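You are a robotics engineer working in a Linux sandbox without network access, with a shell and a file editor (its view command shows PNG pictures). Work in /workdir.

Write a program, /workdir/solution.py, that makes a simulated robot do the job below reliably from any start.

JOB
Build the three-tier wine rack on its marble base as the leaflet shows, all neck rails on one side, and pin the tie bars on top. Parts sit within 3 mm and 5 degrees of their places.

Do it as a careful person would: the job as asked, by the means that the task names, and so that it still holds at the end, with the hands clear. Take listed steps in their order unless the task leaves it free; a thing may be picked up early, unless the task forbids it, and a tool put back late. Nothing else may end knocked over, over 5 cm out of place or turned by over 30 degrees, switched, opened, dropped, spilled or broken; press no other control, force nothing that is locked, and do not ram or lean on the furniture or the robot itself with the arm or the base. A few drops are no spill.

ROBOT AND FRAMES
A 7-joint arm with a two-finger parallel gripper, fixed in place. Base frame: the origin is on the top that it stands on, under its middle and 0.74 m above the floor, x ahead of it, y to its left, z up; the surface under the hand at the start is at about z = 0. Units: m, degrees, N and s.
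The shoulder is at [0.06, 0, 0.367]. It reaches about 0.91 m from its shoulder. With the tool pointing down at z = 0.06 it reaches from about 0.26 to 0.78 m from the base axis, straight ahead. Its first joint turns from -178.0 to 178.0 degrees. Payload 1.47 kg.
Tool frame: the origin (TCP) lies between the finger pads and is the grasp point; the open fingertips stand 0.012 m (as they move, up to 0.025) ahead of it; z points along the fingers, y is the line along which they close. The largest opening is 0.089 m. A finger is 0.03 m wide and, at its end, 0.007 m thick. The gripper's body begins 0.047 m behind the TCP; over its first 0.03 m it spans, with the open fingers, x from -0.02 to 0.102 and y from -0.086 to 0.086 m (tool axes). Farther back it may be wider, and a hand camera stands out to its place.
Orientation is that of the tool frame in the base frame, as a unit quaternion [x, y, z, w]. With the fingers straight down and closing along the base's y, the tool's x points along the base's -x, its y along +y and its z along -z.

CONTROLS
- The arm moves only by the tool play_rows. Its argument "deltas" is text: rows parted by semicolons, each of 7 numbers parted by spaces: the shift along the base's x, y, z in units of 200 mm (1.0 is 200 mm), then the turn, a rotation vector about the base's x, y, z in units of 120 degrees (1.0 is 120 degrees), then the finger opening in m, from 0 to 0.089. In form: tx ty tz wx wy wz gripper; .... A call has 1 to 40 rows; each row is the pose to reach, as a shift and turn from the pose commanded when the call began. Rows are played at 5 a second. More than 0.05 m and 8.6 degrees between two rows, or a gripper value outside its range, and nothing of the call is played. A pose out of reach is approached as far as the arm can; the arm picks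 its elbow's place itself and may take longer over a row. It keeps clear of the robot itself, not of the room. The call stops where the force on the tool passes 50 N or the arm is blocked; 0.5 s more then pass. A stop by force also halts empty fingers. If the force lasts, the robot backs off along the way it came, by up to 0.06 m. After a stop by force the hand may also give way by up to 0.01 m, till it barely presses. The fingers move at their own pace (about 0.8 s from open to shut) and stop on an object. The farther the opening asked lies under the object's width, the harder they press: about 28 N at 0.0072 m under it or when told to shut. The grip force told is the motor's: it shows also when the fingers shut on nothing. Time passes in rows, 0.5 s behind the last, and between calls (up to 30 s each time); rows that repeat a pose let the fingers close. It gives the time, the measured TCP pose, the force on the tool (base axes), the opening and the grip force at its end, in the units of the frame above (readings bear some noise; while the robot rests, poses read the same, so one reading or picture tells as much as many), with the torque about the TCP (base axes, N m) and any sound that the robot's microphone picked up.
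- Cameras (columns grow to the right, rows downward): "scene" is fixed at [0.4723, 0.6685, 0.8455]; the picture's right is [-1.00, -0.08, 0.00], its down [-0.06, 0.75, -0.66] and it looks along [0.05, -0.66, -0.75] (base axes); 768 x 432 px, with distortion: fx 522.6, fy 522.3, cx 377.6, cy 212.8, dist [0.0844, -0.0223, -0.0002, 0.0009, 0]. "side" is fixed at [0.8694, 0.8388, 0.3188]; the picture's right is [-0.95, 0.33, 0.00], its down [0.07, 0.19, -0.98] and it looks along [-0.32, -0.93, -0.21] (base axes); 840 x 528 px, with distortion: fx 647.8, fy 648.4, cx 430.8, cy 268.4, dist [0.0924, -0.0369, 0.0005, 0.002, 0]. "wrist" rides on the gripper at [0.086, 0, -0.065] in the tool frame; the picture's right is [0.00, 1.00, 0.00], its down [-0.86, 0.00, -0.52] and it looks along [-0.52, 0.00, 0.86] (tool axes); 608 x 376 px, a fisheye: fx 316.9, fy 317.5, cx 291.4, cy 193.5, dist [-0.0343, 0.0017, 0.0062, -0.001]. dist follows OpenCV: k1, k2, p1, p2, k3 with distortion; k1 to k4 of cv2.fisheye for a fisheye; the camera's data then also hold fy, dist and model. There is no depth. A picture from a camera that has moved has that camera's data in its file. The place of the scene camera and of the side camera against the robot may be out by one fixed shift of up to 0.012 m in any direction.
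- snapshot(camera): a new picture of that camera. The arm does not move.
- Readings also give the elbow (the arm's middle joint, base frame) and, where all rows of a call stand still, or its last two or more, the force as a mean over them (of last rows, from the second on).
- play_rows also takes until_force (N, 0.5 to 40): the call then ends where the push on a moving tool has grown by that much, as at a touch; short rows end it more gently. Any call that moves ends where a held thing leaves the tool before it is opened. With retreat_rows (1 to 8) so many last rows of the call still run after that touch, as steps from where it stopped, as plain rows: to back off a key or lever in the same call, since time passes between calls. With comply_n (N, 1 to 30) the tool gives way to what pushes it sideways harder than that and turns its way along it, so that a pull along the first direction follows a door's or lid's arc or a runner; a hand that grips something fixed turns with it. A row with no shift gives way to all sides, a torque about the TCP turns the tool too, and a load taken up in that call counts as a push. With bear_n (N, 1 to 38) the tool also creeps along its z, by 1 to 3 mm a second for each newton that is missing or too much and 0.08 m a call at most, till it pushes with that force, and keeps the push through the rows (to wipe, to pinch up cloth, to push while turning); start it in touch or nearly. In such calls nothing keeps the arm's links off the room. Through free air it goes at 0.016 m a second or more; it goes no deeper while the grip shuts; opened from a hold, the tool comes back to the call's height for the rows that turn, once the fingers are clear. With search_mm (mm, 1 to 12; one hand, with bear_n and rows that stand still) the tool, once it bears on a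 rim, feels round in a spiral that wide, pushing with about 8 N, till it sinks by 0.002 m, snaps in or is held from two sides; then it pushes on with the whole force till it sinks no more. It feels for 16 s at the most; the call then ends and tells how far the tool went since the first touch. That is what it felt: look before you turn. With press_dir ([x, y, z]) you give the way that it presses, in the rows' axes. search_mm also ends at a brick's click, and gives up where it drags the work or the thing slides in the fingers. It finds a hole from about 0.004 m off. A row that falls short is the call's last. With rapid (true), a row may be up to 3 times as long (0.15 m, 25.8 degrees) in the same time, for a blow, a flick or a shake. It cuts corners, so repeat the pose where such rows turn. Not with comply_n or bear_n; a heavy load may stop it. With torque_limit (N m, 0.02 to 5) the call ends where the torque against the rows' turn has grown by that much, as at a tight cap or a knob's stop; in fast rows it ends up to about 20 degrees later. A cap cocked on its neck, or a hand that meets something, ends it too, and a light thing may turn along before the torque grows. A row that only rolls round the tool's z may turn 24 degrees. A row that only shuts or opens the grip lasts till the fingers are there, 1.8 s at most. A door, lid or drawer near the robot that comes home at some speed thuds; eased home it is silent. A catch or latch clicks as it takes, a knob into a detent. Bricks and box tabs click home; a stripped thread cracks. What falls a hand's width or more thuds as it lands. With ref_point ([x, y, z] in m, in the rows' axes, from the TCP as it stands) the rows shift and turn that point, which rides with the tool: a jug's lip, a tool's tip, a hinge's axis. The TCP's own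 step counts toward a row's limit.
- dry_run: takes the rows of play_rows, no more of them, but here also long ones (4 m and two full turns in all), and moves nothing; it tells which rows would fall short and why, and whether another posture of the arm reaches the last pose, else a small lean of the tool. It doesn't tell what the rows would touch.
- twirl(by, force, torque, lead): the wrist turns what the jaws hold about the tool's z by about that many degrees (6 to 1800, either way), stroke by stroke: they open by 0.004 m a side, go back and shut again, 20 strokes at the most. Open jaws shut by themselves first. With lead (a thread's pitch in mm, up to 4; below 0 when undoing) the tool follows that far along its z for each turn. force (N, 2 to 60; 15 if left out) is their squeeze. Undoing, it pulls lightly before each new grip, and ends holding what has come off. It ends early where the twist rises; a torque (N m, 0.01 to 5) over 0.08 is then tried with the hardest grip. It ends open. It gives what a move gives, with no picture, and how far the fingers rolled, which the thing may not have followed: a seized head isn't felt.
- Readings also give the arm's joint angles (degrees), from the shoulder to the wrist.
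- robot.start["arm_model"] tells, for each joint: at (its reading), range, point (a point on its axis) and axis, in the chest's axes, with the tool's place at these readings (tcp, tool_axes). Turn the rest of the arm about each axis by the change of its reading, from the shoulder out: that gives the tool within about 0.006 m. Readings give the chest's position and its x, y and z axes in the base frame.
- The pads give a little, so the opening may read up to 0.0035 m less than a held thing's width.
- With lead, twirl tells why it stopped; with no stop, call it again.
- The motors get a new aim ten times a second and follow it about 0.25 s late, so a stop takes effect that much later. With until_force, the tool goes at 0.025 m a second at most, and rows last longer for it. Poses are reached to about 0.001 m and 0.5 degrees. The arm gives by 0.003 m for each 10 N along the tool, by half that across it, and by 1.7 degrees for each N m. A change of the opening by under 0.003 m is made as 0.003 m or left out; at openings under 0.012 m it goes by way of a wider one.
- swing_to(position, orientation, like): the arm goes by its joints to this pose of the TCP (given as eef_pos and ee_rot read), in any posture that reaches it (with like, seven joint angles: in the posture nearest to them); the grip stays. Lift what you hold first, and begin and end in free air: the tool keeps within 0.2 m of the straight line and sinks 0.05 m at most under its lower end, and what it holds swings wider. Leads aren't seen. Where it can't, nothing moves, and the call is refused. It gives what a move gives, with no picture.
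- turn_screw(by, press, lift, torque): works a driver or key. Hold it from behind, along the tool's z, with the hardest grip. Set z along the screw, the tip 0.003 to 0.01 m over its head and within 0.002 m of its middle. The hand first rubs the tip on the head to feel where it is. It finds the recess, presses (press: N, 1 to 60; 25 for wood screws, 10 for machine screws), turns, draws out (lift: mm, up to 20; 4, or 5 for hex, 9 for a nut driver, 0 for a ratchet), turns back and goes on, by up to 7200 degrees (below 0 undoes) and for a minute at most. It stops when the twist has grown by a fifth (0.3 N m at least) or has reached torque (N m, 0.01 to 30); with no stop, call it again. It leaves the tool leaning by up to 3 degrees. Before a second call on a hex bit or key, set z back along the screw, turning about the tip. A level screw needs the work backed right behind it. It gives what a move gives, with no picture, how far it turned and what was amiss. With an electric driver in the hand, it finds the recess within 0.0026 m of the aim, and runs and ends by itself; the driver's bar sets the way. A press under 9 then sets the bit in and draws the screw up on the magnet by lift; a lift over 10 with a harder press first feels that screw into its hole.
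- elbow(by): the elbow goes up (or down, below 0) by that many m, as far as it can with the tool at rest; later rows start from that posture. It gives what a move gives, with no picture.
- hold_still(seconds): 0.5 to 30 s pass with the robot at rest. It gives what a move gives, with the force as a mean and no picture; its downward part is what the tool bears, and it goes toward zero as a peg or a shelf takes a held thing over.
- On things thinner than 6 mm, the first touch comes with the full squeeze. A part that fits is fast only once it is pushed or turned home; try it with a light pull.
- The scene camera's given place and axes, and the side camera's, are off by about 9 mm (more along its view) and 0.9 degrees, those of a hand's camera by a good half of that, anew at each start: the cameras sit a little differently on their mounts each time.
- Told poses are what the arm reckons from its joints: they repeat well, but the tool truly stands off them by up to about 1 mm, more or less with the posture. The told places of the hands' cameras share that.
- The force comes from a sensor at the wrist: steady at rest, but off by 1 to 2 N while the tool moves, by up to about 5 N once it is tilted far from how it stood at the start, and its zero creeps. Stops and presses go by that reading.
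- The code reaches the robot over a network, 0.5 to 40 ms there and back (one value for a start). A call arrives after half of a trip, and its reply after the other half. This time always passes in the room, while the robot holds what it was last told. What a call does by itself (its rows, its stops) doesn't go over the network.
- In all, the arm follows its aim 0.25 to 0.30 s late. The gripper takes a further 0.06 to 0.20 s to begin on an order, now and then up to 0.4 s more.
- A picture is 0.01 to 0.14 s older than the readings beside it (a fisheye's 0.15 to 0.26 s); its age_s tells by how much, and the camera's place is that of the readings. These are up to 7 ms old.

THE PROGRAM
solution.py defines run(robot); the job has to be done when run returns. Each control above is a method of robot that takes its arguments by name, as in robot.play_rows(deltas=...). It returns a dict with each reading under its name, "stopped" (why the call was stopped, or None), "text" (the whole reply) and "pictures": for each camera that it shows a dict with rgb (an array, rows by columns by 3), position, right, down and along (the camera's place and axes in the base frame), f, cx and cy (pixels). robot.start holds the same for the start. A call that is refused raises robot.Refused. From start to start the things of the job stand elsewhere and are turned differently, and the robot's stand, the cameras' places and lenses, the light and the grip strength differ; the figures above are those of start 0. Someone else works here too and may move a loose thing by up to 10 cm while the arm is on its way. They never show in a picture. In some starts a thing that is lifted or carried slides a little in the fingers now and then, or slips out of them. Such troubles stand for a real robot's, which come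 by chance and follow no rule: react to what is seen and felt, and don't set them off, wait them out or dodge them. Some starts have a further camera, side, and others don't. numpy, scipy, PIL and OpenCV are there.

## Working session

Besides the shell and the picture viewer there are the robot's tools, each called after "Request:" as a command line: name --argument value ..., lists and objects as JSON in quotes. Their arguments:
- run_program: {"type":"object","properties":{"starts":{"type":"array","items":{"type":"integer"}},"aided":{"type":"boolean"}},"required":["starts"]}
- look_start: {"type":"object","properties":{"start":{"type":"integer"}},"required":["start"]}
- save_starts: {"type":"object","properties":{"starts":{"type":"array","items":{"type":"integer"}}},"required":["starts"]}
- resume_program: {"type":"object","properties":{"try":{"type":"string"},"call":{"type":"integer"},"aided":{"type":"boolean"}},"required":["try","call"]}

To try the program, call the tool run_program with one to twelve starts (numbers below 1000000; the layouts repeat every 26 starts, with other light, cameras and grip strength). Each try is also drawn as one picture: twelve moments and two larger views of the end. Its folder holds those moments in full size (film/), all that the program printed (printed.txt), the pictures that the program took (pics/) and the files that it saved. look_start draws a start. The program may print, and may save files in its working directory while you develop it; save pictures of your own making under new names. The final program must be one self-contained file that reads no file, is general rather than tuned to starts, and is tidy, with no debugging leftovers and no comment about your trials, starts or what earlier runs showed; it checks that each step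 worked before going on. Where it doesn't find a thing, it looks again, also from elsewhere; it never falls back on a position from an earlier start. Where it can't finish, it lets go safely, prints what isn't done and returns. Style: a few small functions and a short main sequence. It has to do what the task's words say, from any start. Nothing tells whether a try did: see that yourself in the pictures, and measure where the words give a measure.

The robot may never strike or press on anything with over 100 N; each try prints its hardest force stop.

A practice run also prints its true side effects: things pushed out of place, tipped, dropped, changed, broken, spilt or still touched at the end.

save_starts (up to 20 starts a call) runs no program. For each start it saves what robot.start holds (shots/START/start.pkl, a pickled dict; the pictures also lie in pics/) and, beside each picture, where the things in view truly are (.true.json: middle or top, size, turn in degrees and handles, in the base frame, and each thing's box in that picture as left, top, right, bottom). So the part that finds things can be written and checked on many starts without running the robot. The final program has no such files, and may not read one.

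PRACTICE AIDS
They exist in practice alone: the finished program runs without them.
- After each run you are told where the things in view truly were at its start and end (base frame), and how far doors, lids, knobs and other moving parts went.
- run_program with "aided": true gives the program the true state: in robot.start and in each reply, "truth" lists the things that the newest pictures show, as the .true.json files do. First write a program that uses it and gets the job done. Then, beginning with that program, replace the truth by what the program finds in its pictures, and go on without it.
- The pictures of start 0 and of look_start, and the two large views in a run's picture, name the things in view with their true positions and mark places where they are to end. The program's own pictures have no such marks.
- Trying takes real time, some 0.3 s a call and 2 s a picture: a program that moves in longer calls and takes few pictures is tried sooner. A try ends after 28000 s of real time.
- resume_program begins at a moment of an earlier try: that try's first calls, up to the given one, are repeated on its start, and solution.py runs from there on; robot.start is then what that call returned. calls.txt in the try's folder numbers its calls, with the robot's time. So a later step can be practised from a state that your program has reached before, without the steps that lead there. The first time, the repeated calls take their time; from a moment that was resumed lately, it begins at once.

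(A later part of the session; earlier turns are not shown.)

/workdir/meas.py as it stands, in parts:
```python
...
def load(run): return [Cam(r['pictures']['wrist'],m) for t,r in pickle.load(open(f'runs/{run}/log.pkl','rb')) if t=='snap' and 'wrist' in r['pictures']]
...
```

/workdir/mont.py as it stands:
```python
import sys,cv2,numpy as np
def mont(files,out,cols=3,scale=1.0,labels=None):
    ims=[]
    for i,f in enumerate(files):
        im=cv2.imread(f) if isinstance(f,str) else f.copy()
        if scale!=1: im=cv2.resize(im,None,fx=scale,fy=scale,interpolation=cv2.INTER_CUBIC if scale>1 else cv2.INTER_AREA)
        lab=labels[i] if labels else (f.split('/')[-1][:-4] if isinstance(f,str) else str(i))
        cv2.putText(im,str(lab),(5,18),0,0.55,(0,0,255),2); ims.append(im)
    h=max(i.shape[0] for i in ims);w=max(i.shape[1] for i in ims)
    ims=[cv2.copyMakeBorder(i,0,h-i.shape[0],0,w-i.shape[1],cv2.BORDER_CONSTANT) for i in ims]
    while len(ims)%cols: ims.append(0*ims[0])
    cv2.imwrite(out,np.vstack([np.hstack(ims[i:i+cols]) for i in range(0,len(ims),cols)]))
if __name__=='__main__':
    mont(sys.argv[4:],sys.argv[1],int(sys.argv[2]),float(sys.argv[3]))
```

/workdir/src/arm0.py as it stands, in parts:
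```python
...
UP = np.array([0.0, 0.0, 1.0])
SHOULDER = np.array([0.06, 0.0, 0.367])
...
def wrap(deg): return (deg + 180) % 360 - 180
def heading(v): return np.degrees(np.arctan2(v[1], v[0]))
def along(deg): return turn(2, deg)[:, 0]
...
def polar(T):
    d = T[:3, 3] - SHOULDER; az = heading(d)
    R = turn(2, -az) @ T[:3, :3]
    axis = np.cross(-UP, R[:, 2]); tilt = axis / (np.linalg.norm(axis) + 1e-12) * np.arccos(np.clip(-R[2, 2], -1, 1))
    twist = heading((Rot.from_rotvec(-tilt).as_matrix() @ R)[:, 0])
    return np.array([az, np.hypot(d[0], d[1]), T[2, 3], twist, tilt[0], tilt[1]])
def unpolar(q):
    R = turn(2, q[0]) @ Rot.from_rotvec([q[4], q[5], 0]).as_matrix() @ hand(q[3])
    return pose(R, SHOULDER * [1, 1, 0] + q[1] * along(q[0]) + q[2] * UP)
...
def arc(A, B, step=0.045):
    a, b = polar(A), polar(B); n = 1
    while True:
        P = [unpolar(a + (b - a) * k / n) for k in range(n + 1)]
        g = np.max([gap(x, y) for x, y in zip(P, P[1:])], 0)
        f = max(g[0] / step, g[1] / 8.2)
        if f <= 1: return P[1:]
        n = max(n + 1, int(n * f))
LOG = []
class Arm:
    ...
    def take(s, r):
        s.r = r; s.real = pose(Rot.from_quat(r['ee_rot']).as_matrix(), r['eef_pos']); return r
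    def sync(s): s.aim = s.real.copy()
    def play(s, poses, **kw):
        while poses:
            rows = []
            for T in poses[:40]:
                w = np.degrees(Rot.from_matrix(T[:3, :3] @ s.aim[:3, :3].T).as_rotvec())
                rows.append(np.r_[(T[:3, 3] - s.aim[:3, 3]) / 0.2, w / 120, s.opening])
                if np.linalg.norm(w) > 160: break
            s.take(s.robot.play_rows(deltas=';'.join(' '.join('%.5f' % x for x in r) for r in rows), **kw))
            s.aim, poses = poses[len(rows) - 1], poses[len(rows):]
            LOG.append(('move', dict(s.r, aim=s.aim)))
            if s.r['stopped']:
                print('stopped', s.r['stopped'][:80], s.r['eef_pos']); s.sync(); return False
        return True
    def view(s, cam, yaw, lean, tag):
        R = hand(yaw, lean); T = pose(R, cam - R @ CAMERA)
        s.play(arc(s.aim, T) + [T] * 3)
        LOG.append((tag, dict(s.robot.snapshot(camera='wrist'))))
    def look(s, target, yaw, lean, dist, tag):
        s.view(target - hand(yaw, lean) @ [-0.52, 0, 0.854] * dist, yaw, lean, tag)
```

View /workdir/v/a.png

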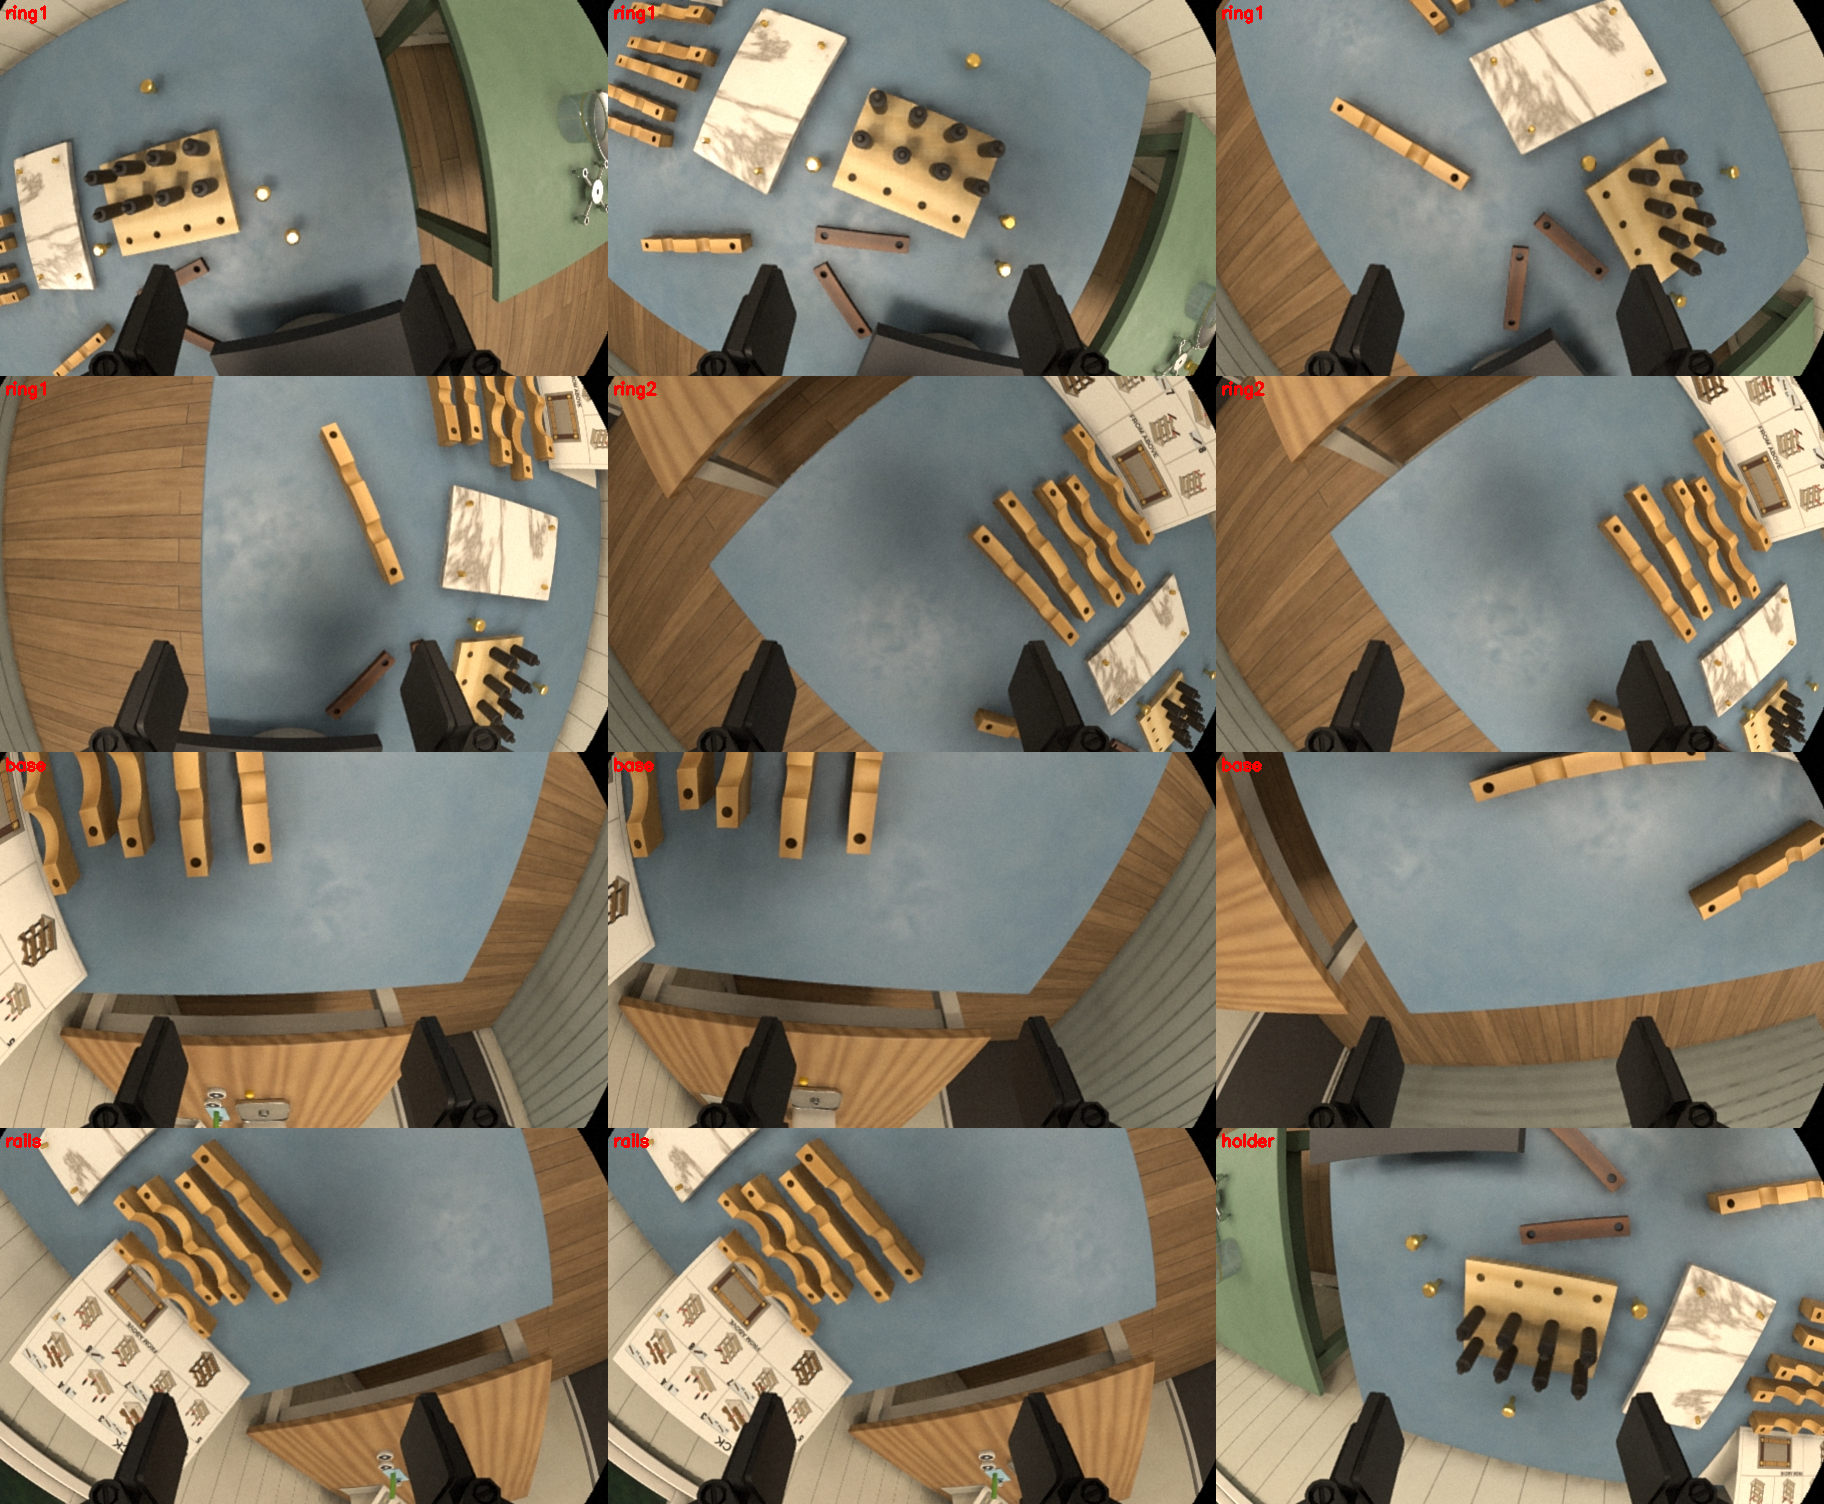

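```bash
cd /workdir && python - <<'E'
import pickle,numpy as np
L=pickle.load(open('runs/008_start106/log.pkl','rb'))
M=[r for t,r in L if t=='move']
print(M[6]['text']); print(M[6].keys())
for f in ('008_start104','006_start2','006_start10'):
    L=pickle.load(open(f'runs/{f}/log.pkl','rb')); print(f)
    M=[r for t,r in L if t in('move','swing')]
    for r in (M[:12] if '008' in f else M[::9]): print('  ',r['clock'],r['eef_pos'],r['joint angles'])
E
```

```text
clock: 18.9
eef_pos: [0.2702, 0.2269, 0.3544]
ee_rot: [0.894, 0.391, 0.201, -0.084]
contact_force: [-0.1, 0.1, 0.1]
torque: [0.01, 0.0, -0.03]
opening: 0.0889
gripper_force: 0.1
joint angles: [-59.2, -116.0, 33.0, 154.3, 78.1, 129.2, -63.7]
elbow: [-0.0599, 0.2571, 0.2779]
out of reach, approached as far as the arm can: row 2 (row 2: the arm would meet the robot's body; short by 0.009 m and 2.0 degrees)
joints allow a turn about the tool's z of: [240.0, 0.0]
chest position: [-0.0001, 0.0001, 0.3669]
chest axes: [[1.0, 0.0, 0.0], [0.0, 1.0, 0.0], [0.0, 0.0, 1.0]]
dict_keys(['stopped', 'text', 'clock', 'eef_pos', 'ee_rot', 'contact_force', 'torque', 'opening', 'gripper_force', 'joint angles', 'elbow', 'out of reach, approached as far as the arm can', "joints allow a turn about the tool's z of", 'chest position', 'chest axes', 'truth', 'pictures', 'aim'])
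008_start104
   3.1 [0.3358, 0.1813, 0.3596] [1.0, -56.3, 27.7, 158.2, 35.0, 53.2, -27.3]
   8.1 [-0.1366, -0.2401, 0.355] [-23.8, -115.0, -33.6, 154.1, -77.9, 128.2, 63.3]
   8.8 [-0.1369, -0.2389, 0.3548] [-24.0, -114.9, -33.6, 154.2, -77.7, 128.3, 63.8]
   11.0 [0.0201, -0.3387, 0.3555] [-14.4, -93.7, -46.5, 151.8, -72.6, 97.9, 52.7]
   13.2 [0.2062, -0.331, 0.3557] [11.8, -85.7, -50.3, 149.3, -70.9, 87.8, 45.4]
   15.4 [0.3537, -0.2177, 0.3557] [36.2, -80.3, -51.7, 148.9, -66.5, 79.8, 36.7]
   17.6 [0.4102, -0.0402, 0.3558] [58.6, -77.0, -50.4, 151.3, -60.3, 73.4, 27.5]
   19.8 [0.3536, 0.1375, 0.3556] [79.7, -75.4, -45.6, 155.6, -51.4, 69.0, 18.7]
   22.1 [0.2061, 0.2505, 0.3555] [101.4, -76.1, -37.6, 161.1, -40.6, 66.6, 10.6]
   24.2 [0.0202, 0.2586, 0.3552] [125.7, -77.1, -26.5, 165.8, -27.4, 64.9, 4.4]
   25.2 [-0.0132, 0.2471, 0.3554] [130.9, -77.3, -24.0, 166.5, -25.1, 64.7, 3.8]
   28.1 [0.1011, 0.5064, 0.3425] [133.0, -12.6, -58.5, 151.8, -34.0, -18.5, 22.6]
006_start2
   3.1 [0.1579, -0.3753, 0.2998] [-75.2, -13.7, -0.2, 136.0, 0.1, 57.9, 16.6]
   16.5 [0.2381, -0.3516, 0.0847] [-68.0, 17.0, 4.3, 144.6, -5.0, 18.2, 32.6]
   30.6 [0.1838, -0.3488, 0.2184] [-72.6, -9.3, 2.1, 146.7, 0.6, 42.5, 21.2]
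   43.0 [0.1326, -0.3481, 0.2185] [-74.1, -11.9, -4.2, 149.2, -1.2, 42.8, 14.9]
   58.0 [0.0809, -0.3464, 0.0826] [-74.5, 12.3, -10.2, 153.7, 8.4, 14.5, -0.6]
   73.7 [0.2355, -0.4025, 0.1851] [-59.7, 7.3, -6.7, 134.1, 1.4, 38.8, 24.6]
   88.3 [0.2366, -0.4029, 0.0852] [-62.1, 22.4, -3.8, 135.0, 3.8, 22.6, 22.8]
   103.7 [0.1845, -0.4012, 0.1076] [-64.9, 16.2, -7.3, 139.4, 4.2, 24.5, 16.4]
   117.0 [0.3807, -0.2708, 0.218] [-43.7, -0.2, 3.4, 136.8, 0.3, 43.3, 51.4]
   130.8 [0.0795, -0.3983, 0.113] [-68.2, 13.0, -17.6, 143.8, 9.6, 24.0, -2.3]
006_start10
   2.8 [0.2748, -0.3214, 0.2995] [-72.5, -14.6, 15.3, 136.3, 4.6, 57.9, 24.9]
   16.4 [0.3503, -0.289, 0.0848] [-64.6, 20.0, 17.4, 140.7, -16.6, 21.2, 52.5]
   29.2 [0.2969, -0.2932, 0.2186] [-73.8, -8.6, 22.8, 145.3, 4.9, 42.6, 30.3]
   41.5 [0.2462, -0.2975, 0.2178] [-77.5, -13.7, 19.7, 150.3, 7.2, 42.7, 21.5]
   56.2 [0.194, -0.3019, 0.0828] [-80.4, 10.3, 12.2, 156.9, -9.8, 13.4, 26.2]
   70.7 [0.3544, -0.3406, 0.1847] [-74.8, 10.2, 25.8, 131.5, -7.2, 39.8, 41.1]
   84.3 [0.354, -0.3397, 0.0827] [-71.2, 25.7, 20.0, 132.1, -20.5, 25.0, 50.8]
   97.2 [0.3028, -0.3442, 0.1083] [-73.1, 16.9, 17.0, 139.0, -11.4, 25.2, 38.6]
   110.3 [0.4508, -0.1522, 0.2181] [-58.0, -0.5, 36.8, 137.0, 0.1, 43.1, 63.8]
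   123.7 [0.1985, -0.3537, 0.1153] [-83.9, 9.8, 14.3, 147.6, -6.4, 23.3, 21.2]
```

```bash
cd /workdir && python - <<'E'
s=open('src/arm0.py').read()
s=s.replace("""            if s.r['stopped']:
                print('stopped', s.r['stopped'][:80], s.r['eef_pos']); s.sync(); return False""","""            short = [v for k, v in s.r.items() if k.startswith('out of reach')]
            if s.r['stopped'] or short:
                print('stopped', (s.r['stopped'] or '')[:80], short, s.r['eef_pos'], s.r['joint angles']); s.sync(); return False""")
s=s.replace("""        s.play(arc(s.aim, T) + [T] * 3)
""","""        s.play(arc(s.aim, T) + [T] * 3)
        if abs(s.r['joint angles'][2]) > 20: s.tidy(); s.play([T] * 3)
""")
s=s.replace("    def view(s","""    def tidy(s):
        s.take(s.robot.elbow(by=0.3)); LOG.append(('elbow', dict(s.r, aim=s.aim)))
    def view(s""")
open('src/arm0.py','w').write(s)
E
cat src/arm0.py > solution.py; cat >> solution.py <<'E'
def run(robot):
    a=Arm(robot); LOG.append(('start',dict(robot.start)))
    T={}
    def note(r):
        for t in r.get('truth',[]): T[(t['name'],tuple(t['centre']))]=t
    note(robot.start)
    O=SHOULDER*[1,1,0]
    q=polar(a.aim); j7=a.r['joint angles'][6]
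    if abs(q[3])>140: q[3]=-np.sign(j7)*180+wrap(q[3]-180)
    path=[unpolar(q+(np.array([q[0],0.41,0.36,0,0,0])-q)*k/24) for k in range(1,25)]
    a.play(path); a.tidy()
    TT=list(T.values()); zs=[heading(np.array(t['centre'])-SHOULDER) for t in TT]
    lo,hi=max(min(zs)-20,-135),min(max(zs)+10,110)
    for z in np.linspace(lo,hi,int((hi-lo)/35)+2): a.view(O+along(z)*0.47+0.46*UP,z,12,'ring1'); note(LOG[-1][1])
    for z in np.linspace(hi,lo,int((hi-lo)/40)+2): a.view(O+along(z)*0.50+0.46*UP,z,45,'ring2'); note(LOG[-1][1])
    T=list(T.values())
    b=[t for t in T if t['name']=='marble base'][0]; B=np.array(b['centre']); az=heading(B-SHOULDER)
    rails=np.array([t['centre'] for t in T if 'rail' in t['name']]); zs=sorted(heading(r-SHOULDER) for r in rails)
    for z in np.linspace(zs[1],zs[-2],2): a.view(O+along(z)*0.64+0.40*UP,z,40,'rails')
    r=np.hypot(*(B-SHOULDER)[:2])
    for rel,lean,dr in((-120,15,-0.1),(-50,15,0),(0,25,0.03),(60,15,0),(130,15,-0.1)):
        a.view(O+along(az+np.degrees(0.07/r)*np.sin(np.radians(rel)))*np.clip(r+dr,0.3 if abs(rel)>90 else 0.42,0.55)+0.33*UP,az+rel,lean,'base')
    P=np.mean([t['centre'] for t in T if 'post' in t['name']],0); az=heading(P-SHOULDER)
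    a.view(O+along(az)*0.45+0.42*UP,az,15,'x')
    a.look(P,az,10,0.28,'holder'); a.look(P,az+80,10,0.28,'holder')
    pickle.dump(LOG,open('log.pkl','wb'))
E
```

```text
(no output)
```

Request:
run_program --starts '[105,106,107]' --aided true

```text
start 105: the program ran to its end; ended at 78 s after 57 calls; force stops 0; side effects: none; picture: runs/009_start105/film.png
truly, at the start (base frame, m): marble base middle [0.416, -0.294, 0.018], turned 172.0 degrees; neck rail middle [0.728, -0.113, 0.02], turned -27.0 degrees; belly rail middle [0.711, -0.361, 0.02], turned 173.0 degrees; rack post middle [0.16, -0.324, 0.053], turned 161.0 degrees; rack post middle [0.111, -0.307, 0.053], turned 161.0 degrees; rack post middle [0.062, -0.289, 0.053], turned 161.0 degrees; rack post middle [0.013, -0.272, 0.053], turned 161.0 degrees; neck rail middle [0.747, -0.233, 0.02], turned 164.0 degrees; belly rail middle [0.699, -0.412, 0.02], turned 171.0 degrees; rack post middle [0.143, -0.373, 0.053], turned 161.0 degrees; rack post middle [0.094, -0.356, 0.053], turned 161.0 degrees; rack post middle [0.045, -0.338, 0.053], turned 161.0 degrees; rack post middle [-0.004, -0.321, 0.053], turned 161.0 degrees; neck rail middle [0.718, -0.311, 0.02], turned 175.0 degrees; belly rail middle [0.546, -0.469, 0.02], turned -15.0 degrees; tie bar middle [0.404, -0.131, 0.007], turned -33.0 degrees
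truly, at the end (base frame, m): marble base middle [0.416, -0.294, 0.018], turned 172.0 degrees; neck rail middle [0.728, -0.113, 0.02], turned -27.0 degrees; belly rail middle [0.711, -0.361, 0.02], turned 173.0 degrees; rack post middle [0.16, -0.324, 0.053], turned 161.0 degrees; rack post middle [0.111, -0.307, 0.053], turned 161.0 degrees; rack post middle [0.062, -0.289, 0.053], turned 161.0 degrees; rack post middle [0.013, -0.272, 0.053], turned 161.0 degrees; neck rail middle [0.747, -0.233, 0.02], turned 164.0 degrees; belly rail middle [0.699, -0.412, 0.02], turned 171.0 degrees; rack post middle [0.143, -0.373, 0.053], turned 161.0 degrees; rack post middle [0.094, -0.356, 0.053], turned 161.0 degrees; rack post middle [0.045, -0.338, 0.053], turned 161.0 degrees; rack post middle [-0.004, -0.321, 0.053], turned 161.0 degrees; neck rail middle [0.718, -0.311, 0.02], turned 175.0 degrees; belly rail middle [0.546, -0.469, 0.02], turned -15.0 degrees; tie bar middle [0.404, -0.131, 0.007], turned -33.0 degrees

start 106: the program ran to its end; ended at 66 s after 44 calls; force stops 0; side effects: none; picture: runs/009_start106/film.png
truly, at the start (base frame, m): marble base middle [0.416, -0.369, 0.018], turned 83.0 degrees; neck rail middle [0.472, -0.098, 0.02], turned 24.0 degrees; belly rail middle [0.676, -0.355, 0.02], turned 178.0 degrees; rack post middle [0.237, -0.351, 0.053], turned 178.0 degrees; rack post middle [0.185, -0.35, 0.053], turned 178.0 degrees; rack post middle [0.133, -0.349, 0.053], turned 178.0 degrees; rack post middle [0.081, -0.347, 0.053], turned 178.0 degrees; neck rail middle [0.695, -0.239, 0.02], turned -177.0 degrees; belly rail middle [0.657, -0.4, 0.02], turned -179.0 degrees; rack post middle [0.236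, -0.403, 0.053], turned 178.0 degrees; rack post middle [0.184, -0.402, 0.053], turned 178.0 degrees; rack post middle [0.132, -0.401, 0.053], turned 178.0 degrees; rack post middle [0.08, -0.399, 0.053], turned 178.0 degrees; neck rail middle [0.706, -0.293, 0.02], turned 178.0 degrees; belly rail middle [0.707, -0.473, 0.02], turned -179.0 degrees; tie bar middle [0.192, -0.11, 0.007], turned 139.0 degrees
truly, at the end (base frame, m): marble base middle [0.416, -0.369, 0.018], turned 83.0 degrees; neck rail middle [0.472, -0.098, 0.02], turned 24.0 degrees; belly rail middle [0.676, -0.355, 0.02], turned 178.0 degrees; rack post middle [0.237, -0.351, 0.053], turned 178.0 degrees; rack post middle [0.185, -0.35, 0.053], turned 178.0 degrees; rack post middle [0.133, -0.349, 0.053], turned 178.0 degrees; rack post middle [0.081, -0.347, 0.053], turned 178.0 degrees; neck rail middle [0.695, -0.239, 0.02], turned -177.0 degrees; belly rail middle [0.657, -0.4, 0.02], turned -179.0 degrees; rack post middle [0.236, -0.403, 0.053], turned 178.0 degrees; rack post middle [0.184, -0.402, 0.053], turned 178.0 degrees; rack post middle [0.132, -0.401, 0.053], turned 178.0 degrees; rack post middle [0.08, -0.399, 0.053], turned 178.0 degrees; neck rail middle [0.706, -0.293, 0.02], turned 178.0 degrees; belly rail middle [0.707, -0.473, 0.02], turned -179.0 degrees; tie bar middle [0.192, -0.11, 0.007], turned 139.0 degrees

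start 107: the program ran to its end; ended at 82 s after 57 calls; force stops 0; side effects: none; picture: runs/009_start107/film.png
truly, at the start (base frame, m): marble base middle [0.13, 0.323, 0.018], turned -167.0 degrees; neck rail middle [0.056, 0.598, 0.02], turned 104.0 degrees; belly rail middle [0.278, 0.7, 0.02], turned -83.0 degrees; rack post middle [0.361, 0.131, 0.053], turned -46.0 degrees; rack post middle [0.397, 0.094, 0.053], turned -46.0 degrees; rack post middle [0.433, 0.057, 0.053], turned -46.0 degrees; rack post middle [0.47, 0.019, 0.053], turned -46.0 degrees; neck rail middle [0.165, 0.579, 0.02], turned -76.0 degrees; belly rail middle [0.343, 0.64, 0.02], turned -84.0 degrees; rack post middle [0.398, 0.167, 0.053], turned -46.0 degrees; rack post middle [0.434, 0.13, 0.053], turned -46.0 degrees; rack post middle [0.47, 0.093, 0.053], turned -46.0 degrees; rack post middle [0.507, 0.056, 0.053], turned -46.0 degrees; neck rail middle [0.231, 0.643, 0.02], turned -82.0 degrees; belly rail middle [0.391, 0.65, 0.02], turned -83.0 degrees; tie bar middle [0.173, 0.142, 0.007], turned -47.0 degrees
truly, at the end (base frame, m): marble base middle [0.13, 0.323, 0.018], turned -167.0 degrees; neck rail middle [0.056, 0.598, 0.02], turned 104.0 degrees; belly rail middle [0.278, 0.7, 0.02], turned -83.0 degrees; rack post middle [0.361, 0.131, 0.053], turned -46.0 degrees; rack post middle [0.397, 0.094, 0.053], turned -46.0 degrees; rack post middle [0.433, 0.057, 0.053], turned -46.0 degrees; rack post middle [0.47, 0.019, 0.053], turned -46.0 degrees; neck rail middle [0.165, 0.579, 0.02], turned -76.0 degrees; belly rail middle [0.343, 0.64, 0.02], turned -84.0 degrees; rack post middle [0.398, 0.167, 0.053], turned -46.0 degrees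; rack post middle [0.434, 0.13, 0.053], turned -46.0 degrees; rack post middle [0.47, 0.093, 0.053], turned -46.0 degrees; rack post middle [0.507, 0.056, 0.053], turned -46.0 degrees; neck rail middle [0.231, 0.643, 0.02], turned -82.0 degrees; belly rail middle [0.391, 0.65, 0.02], turned -83.0 degrees; tie bar middle [0.173, 0.142, 0.007], turned -47.0 degrees
```

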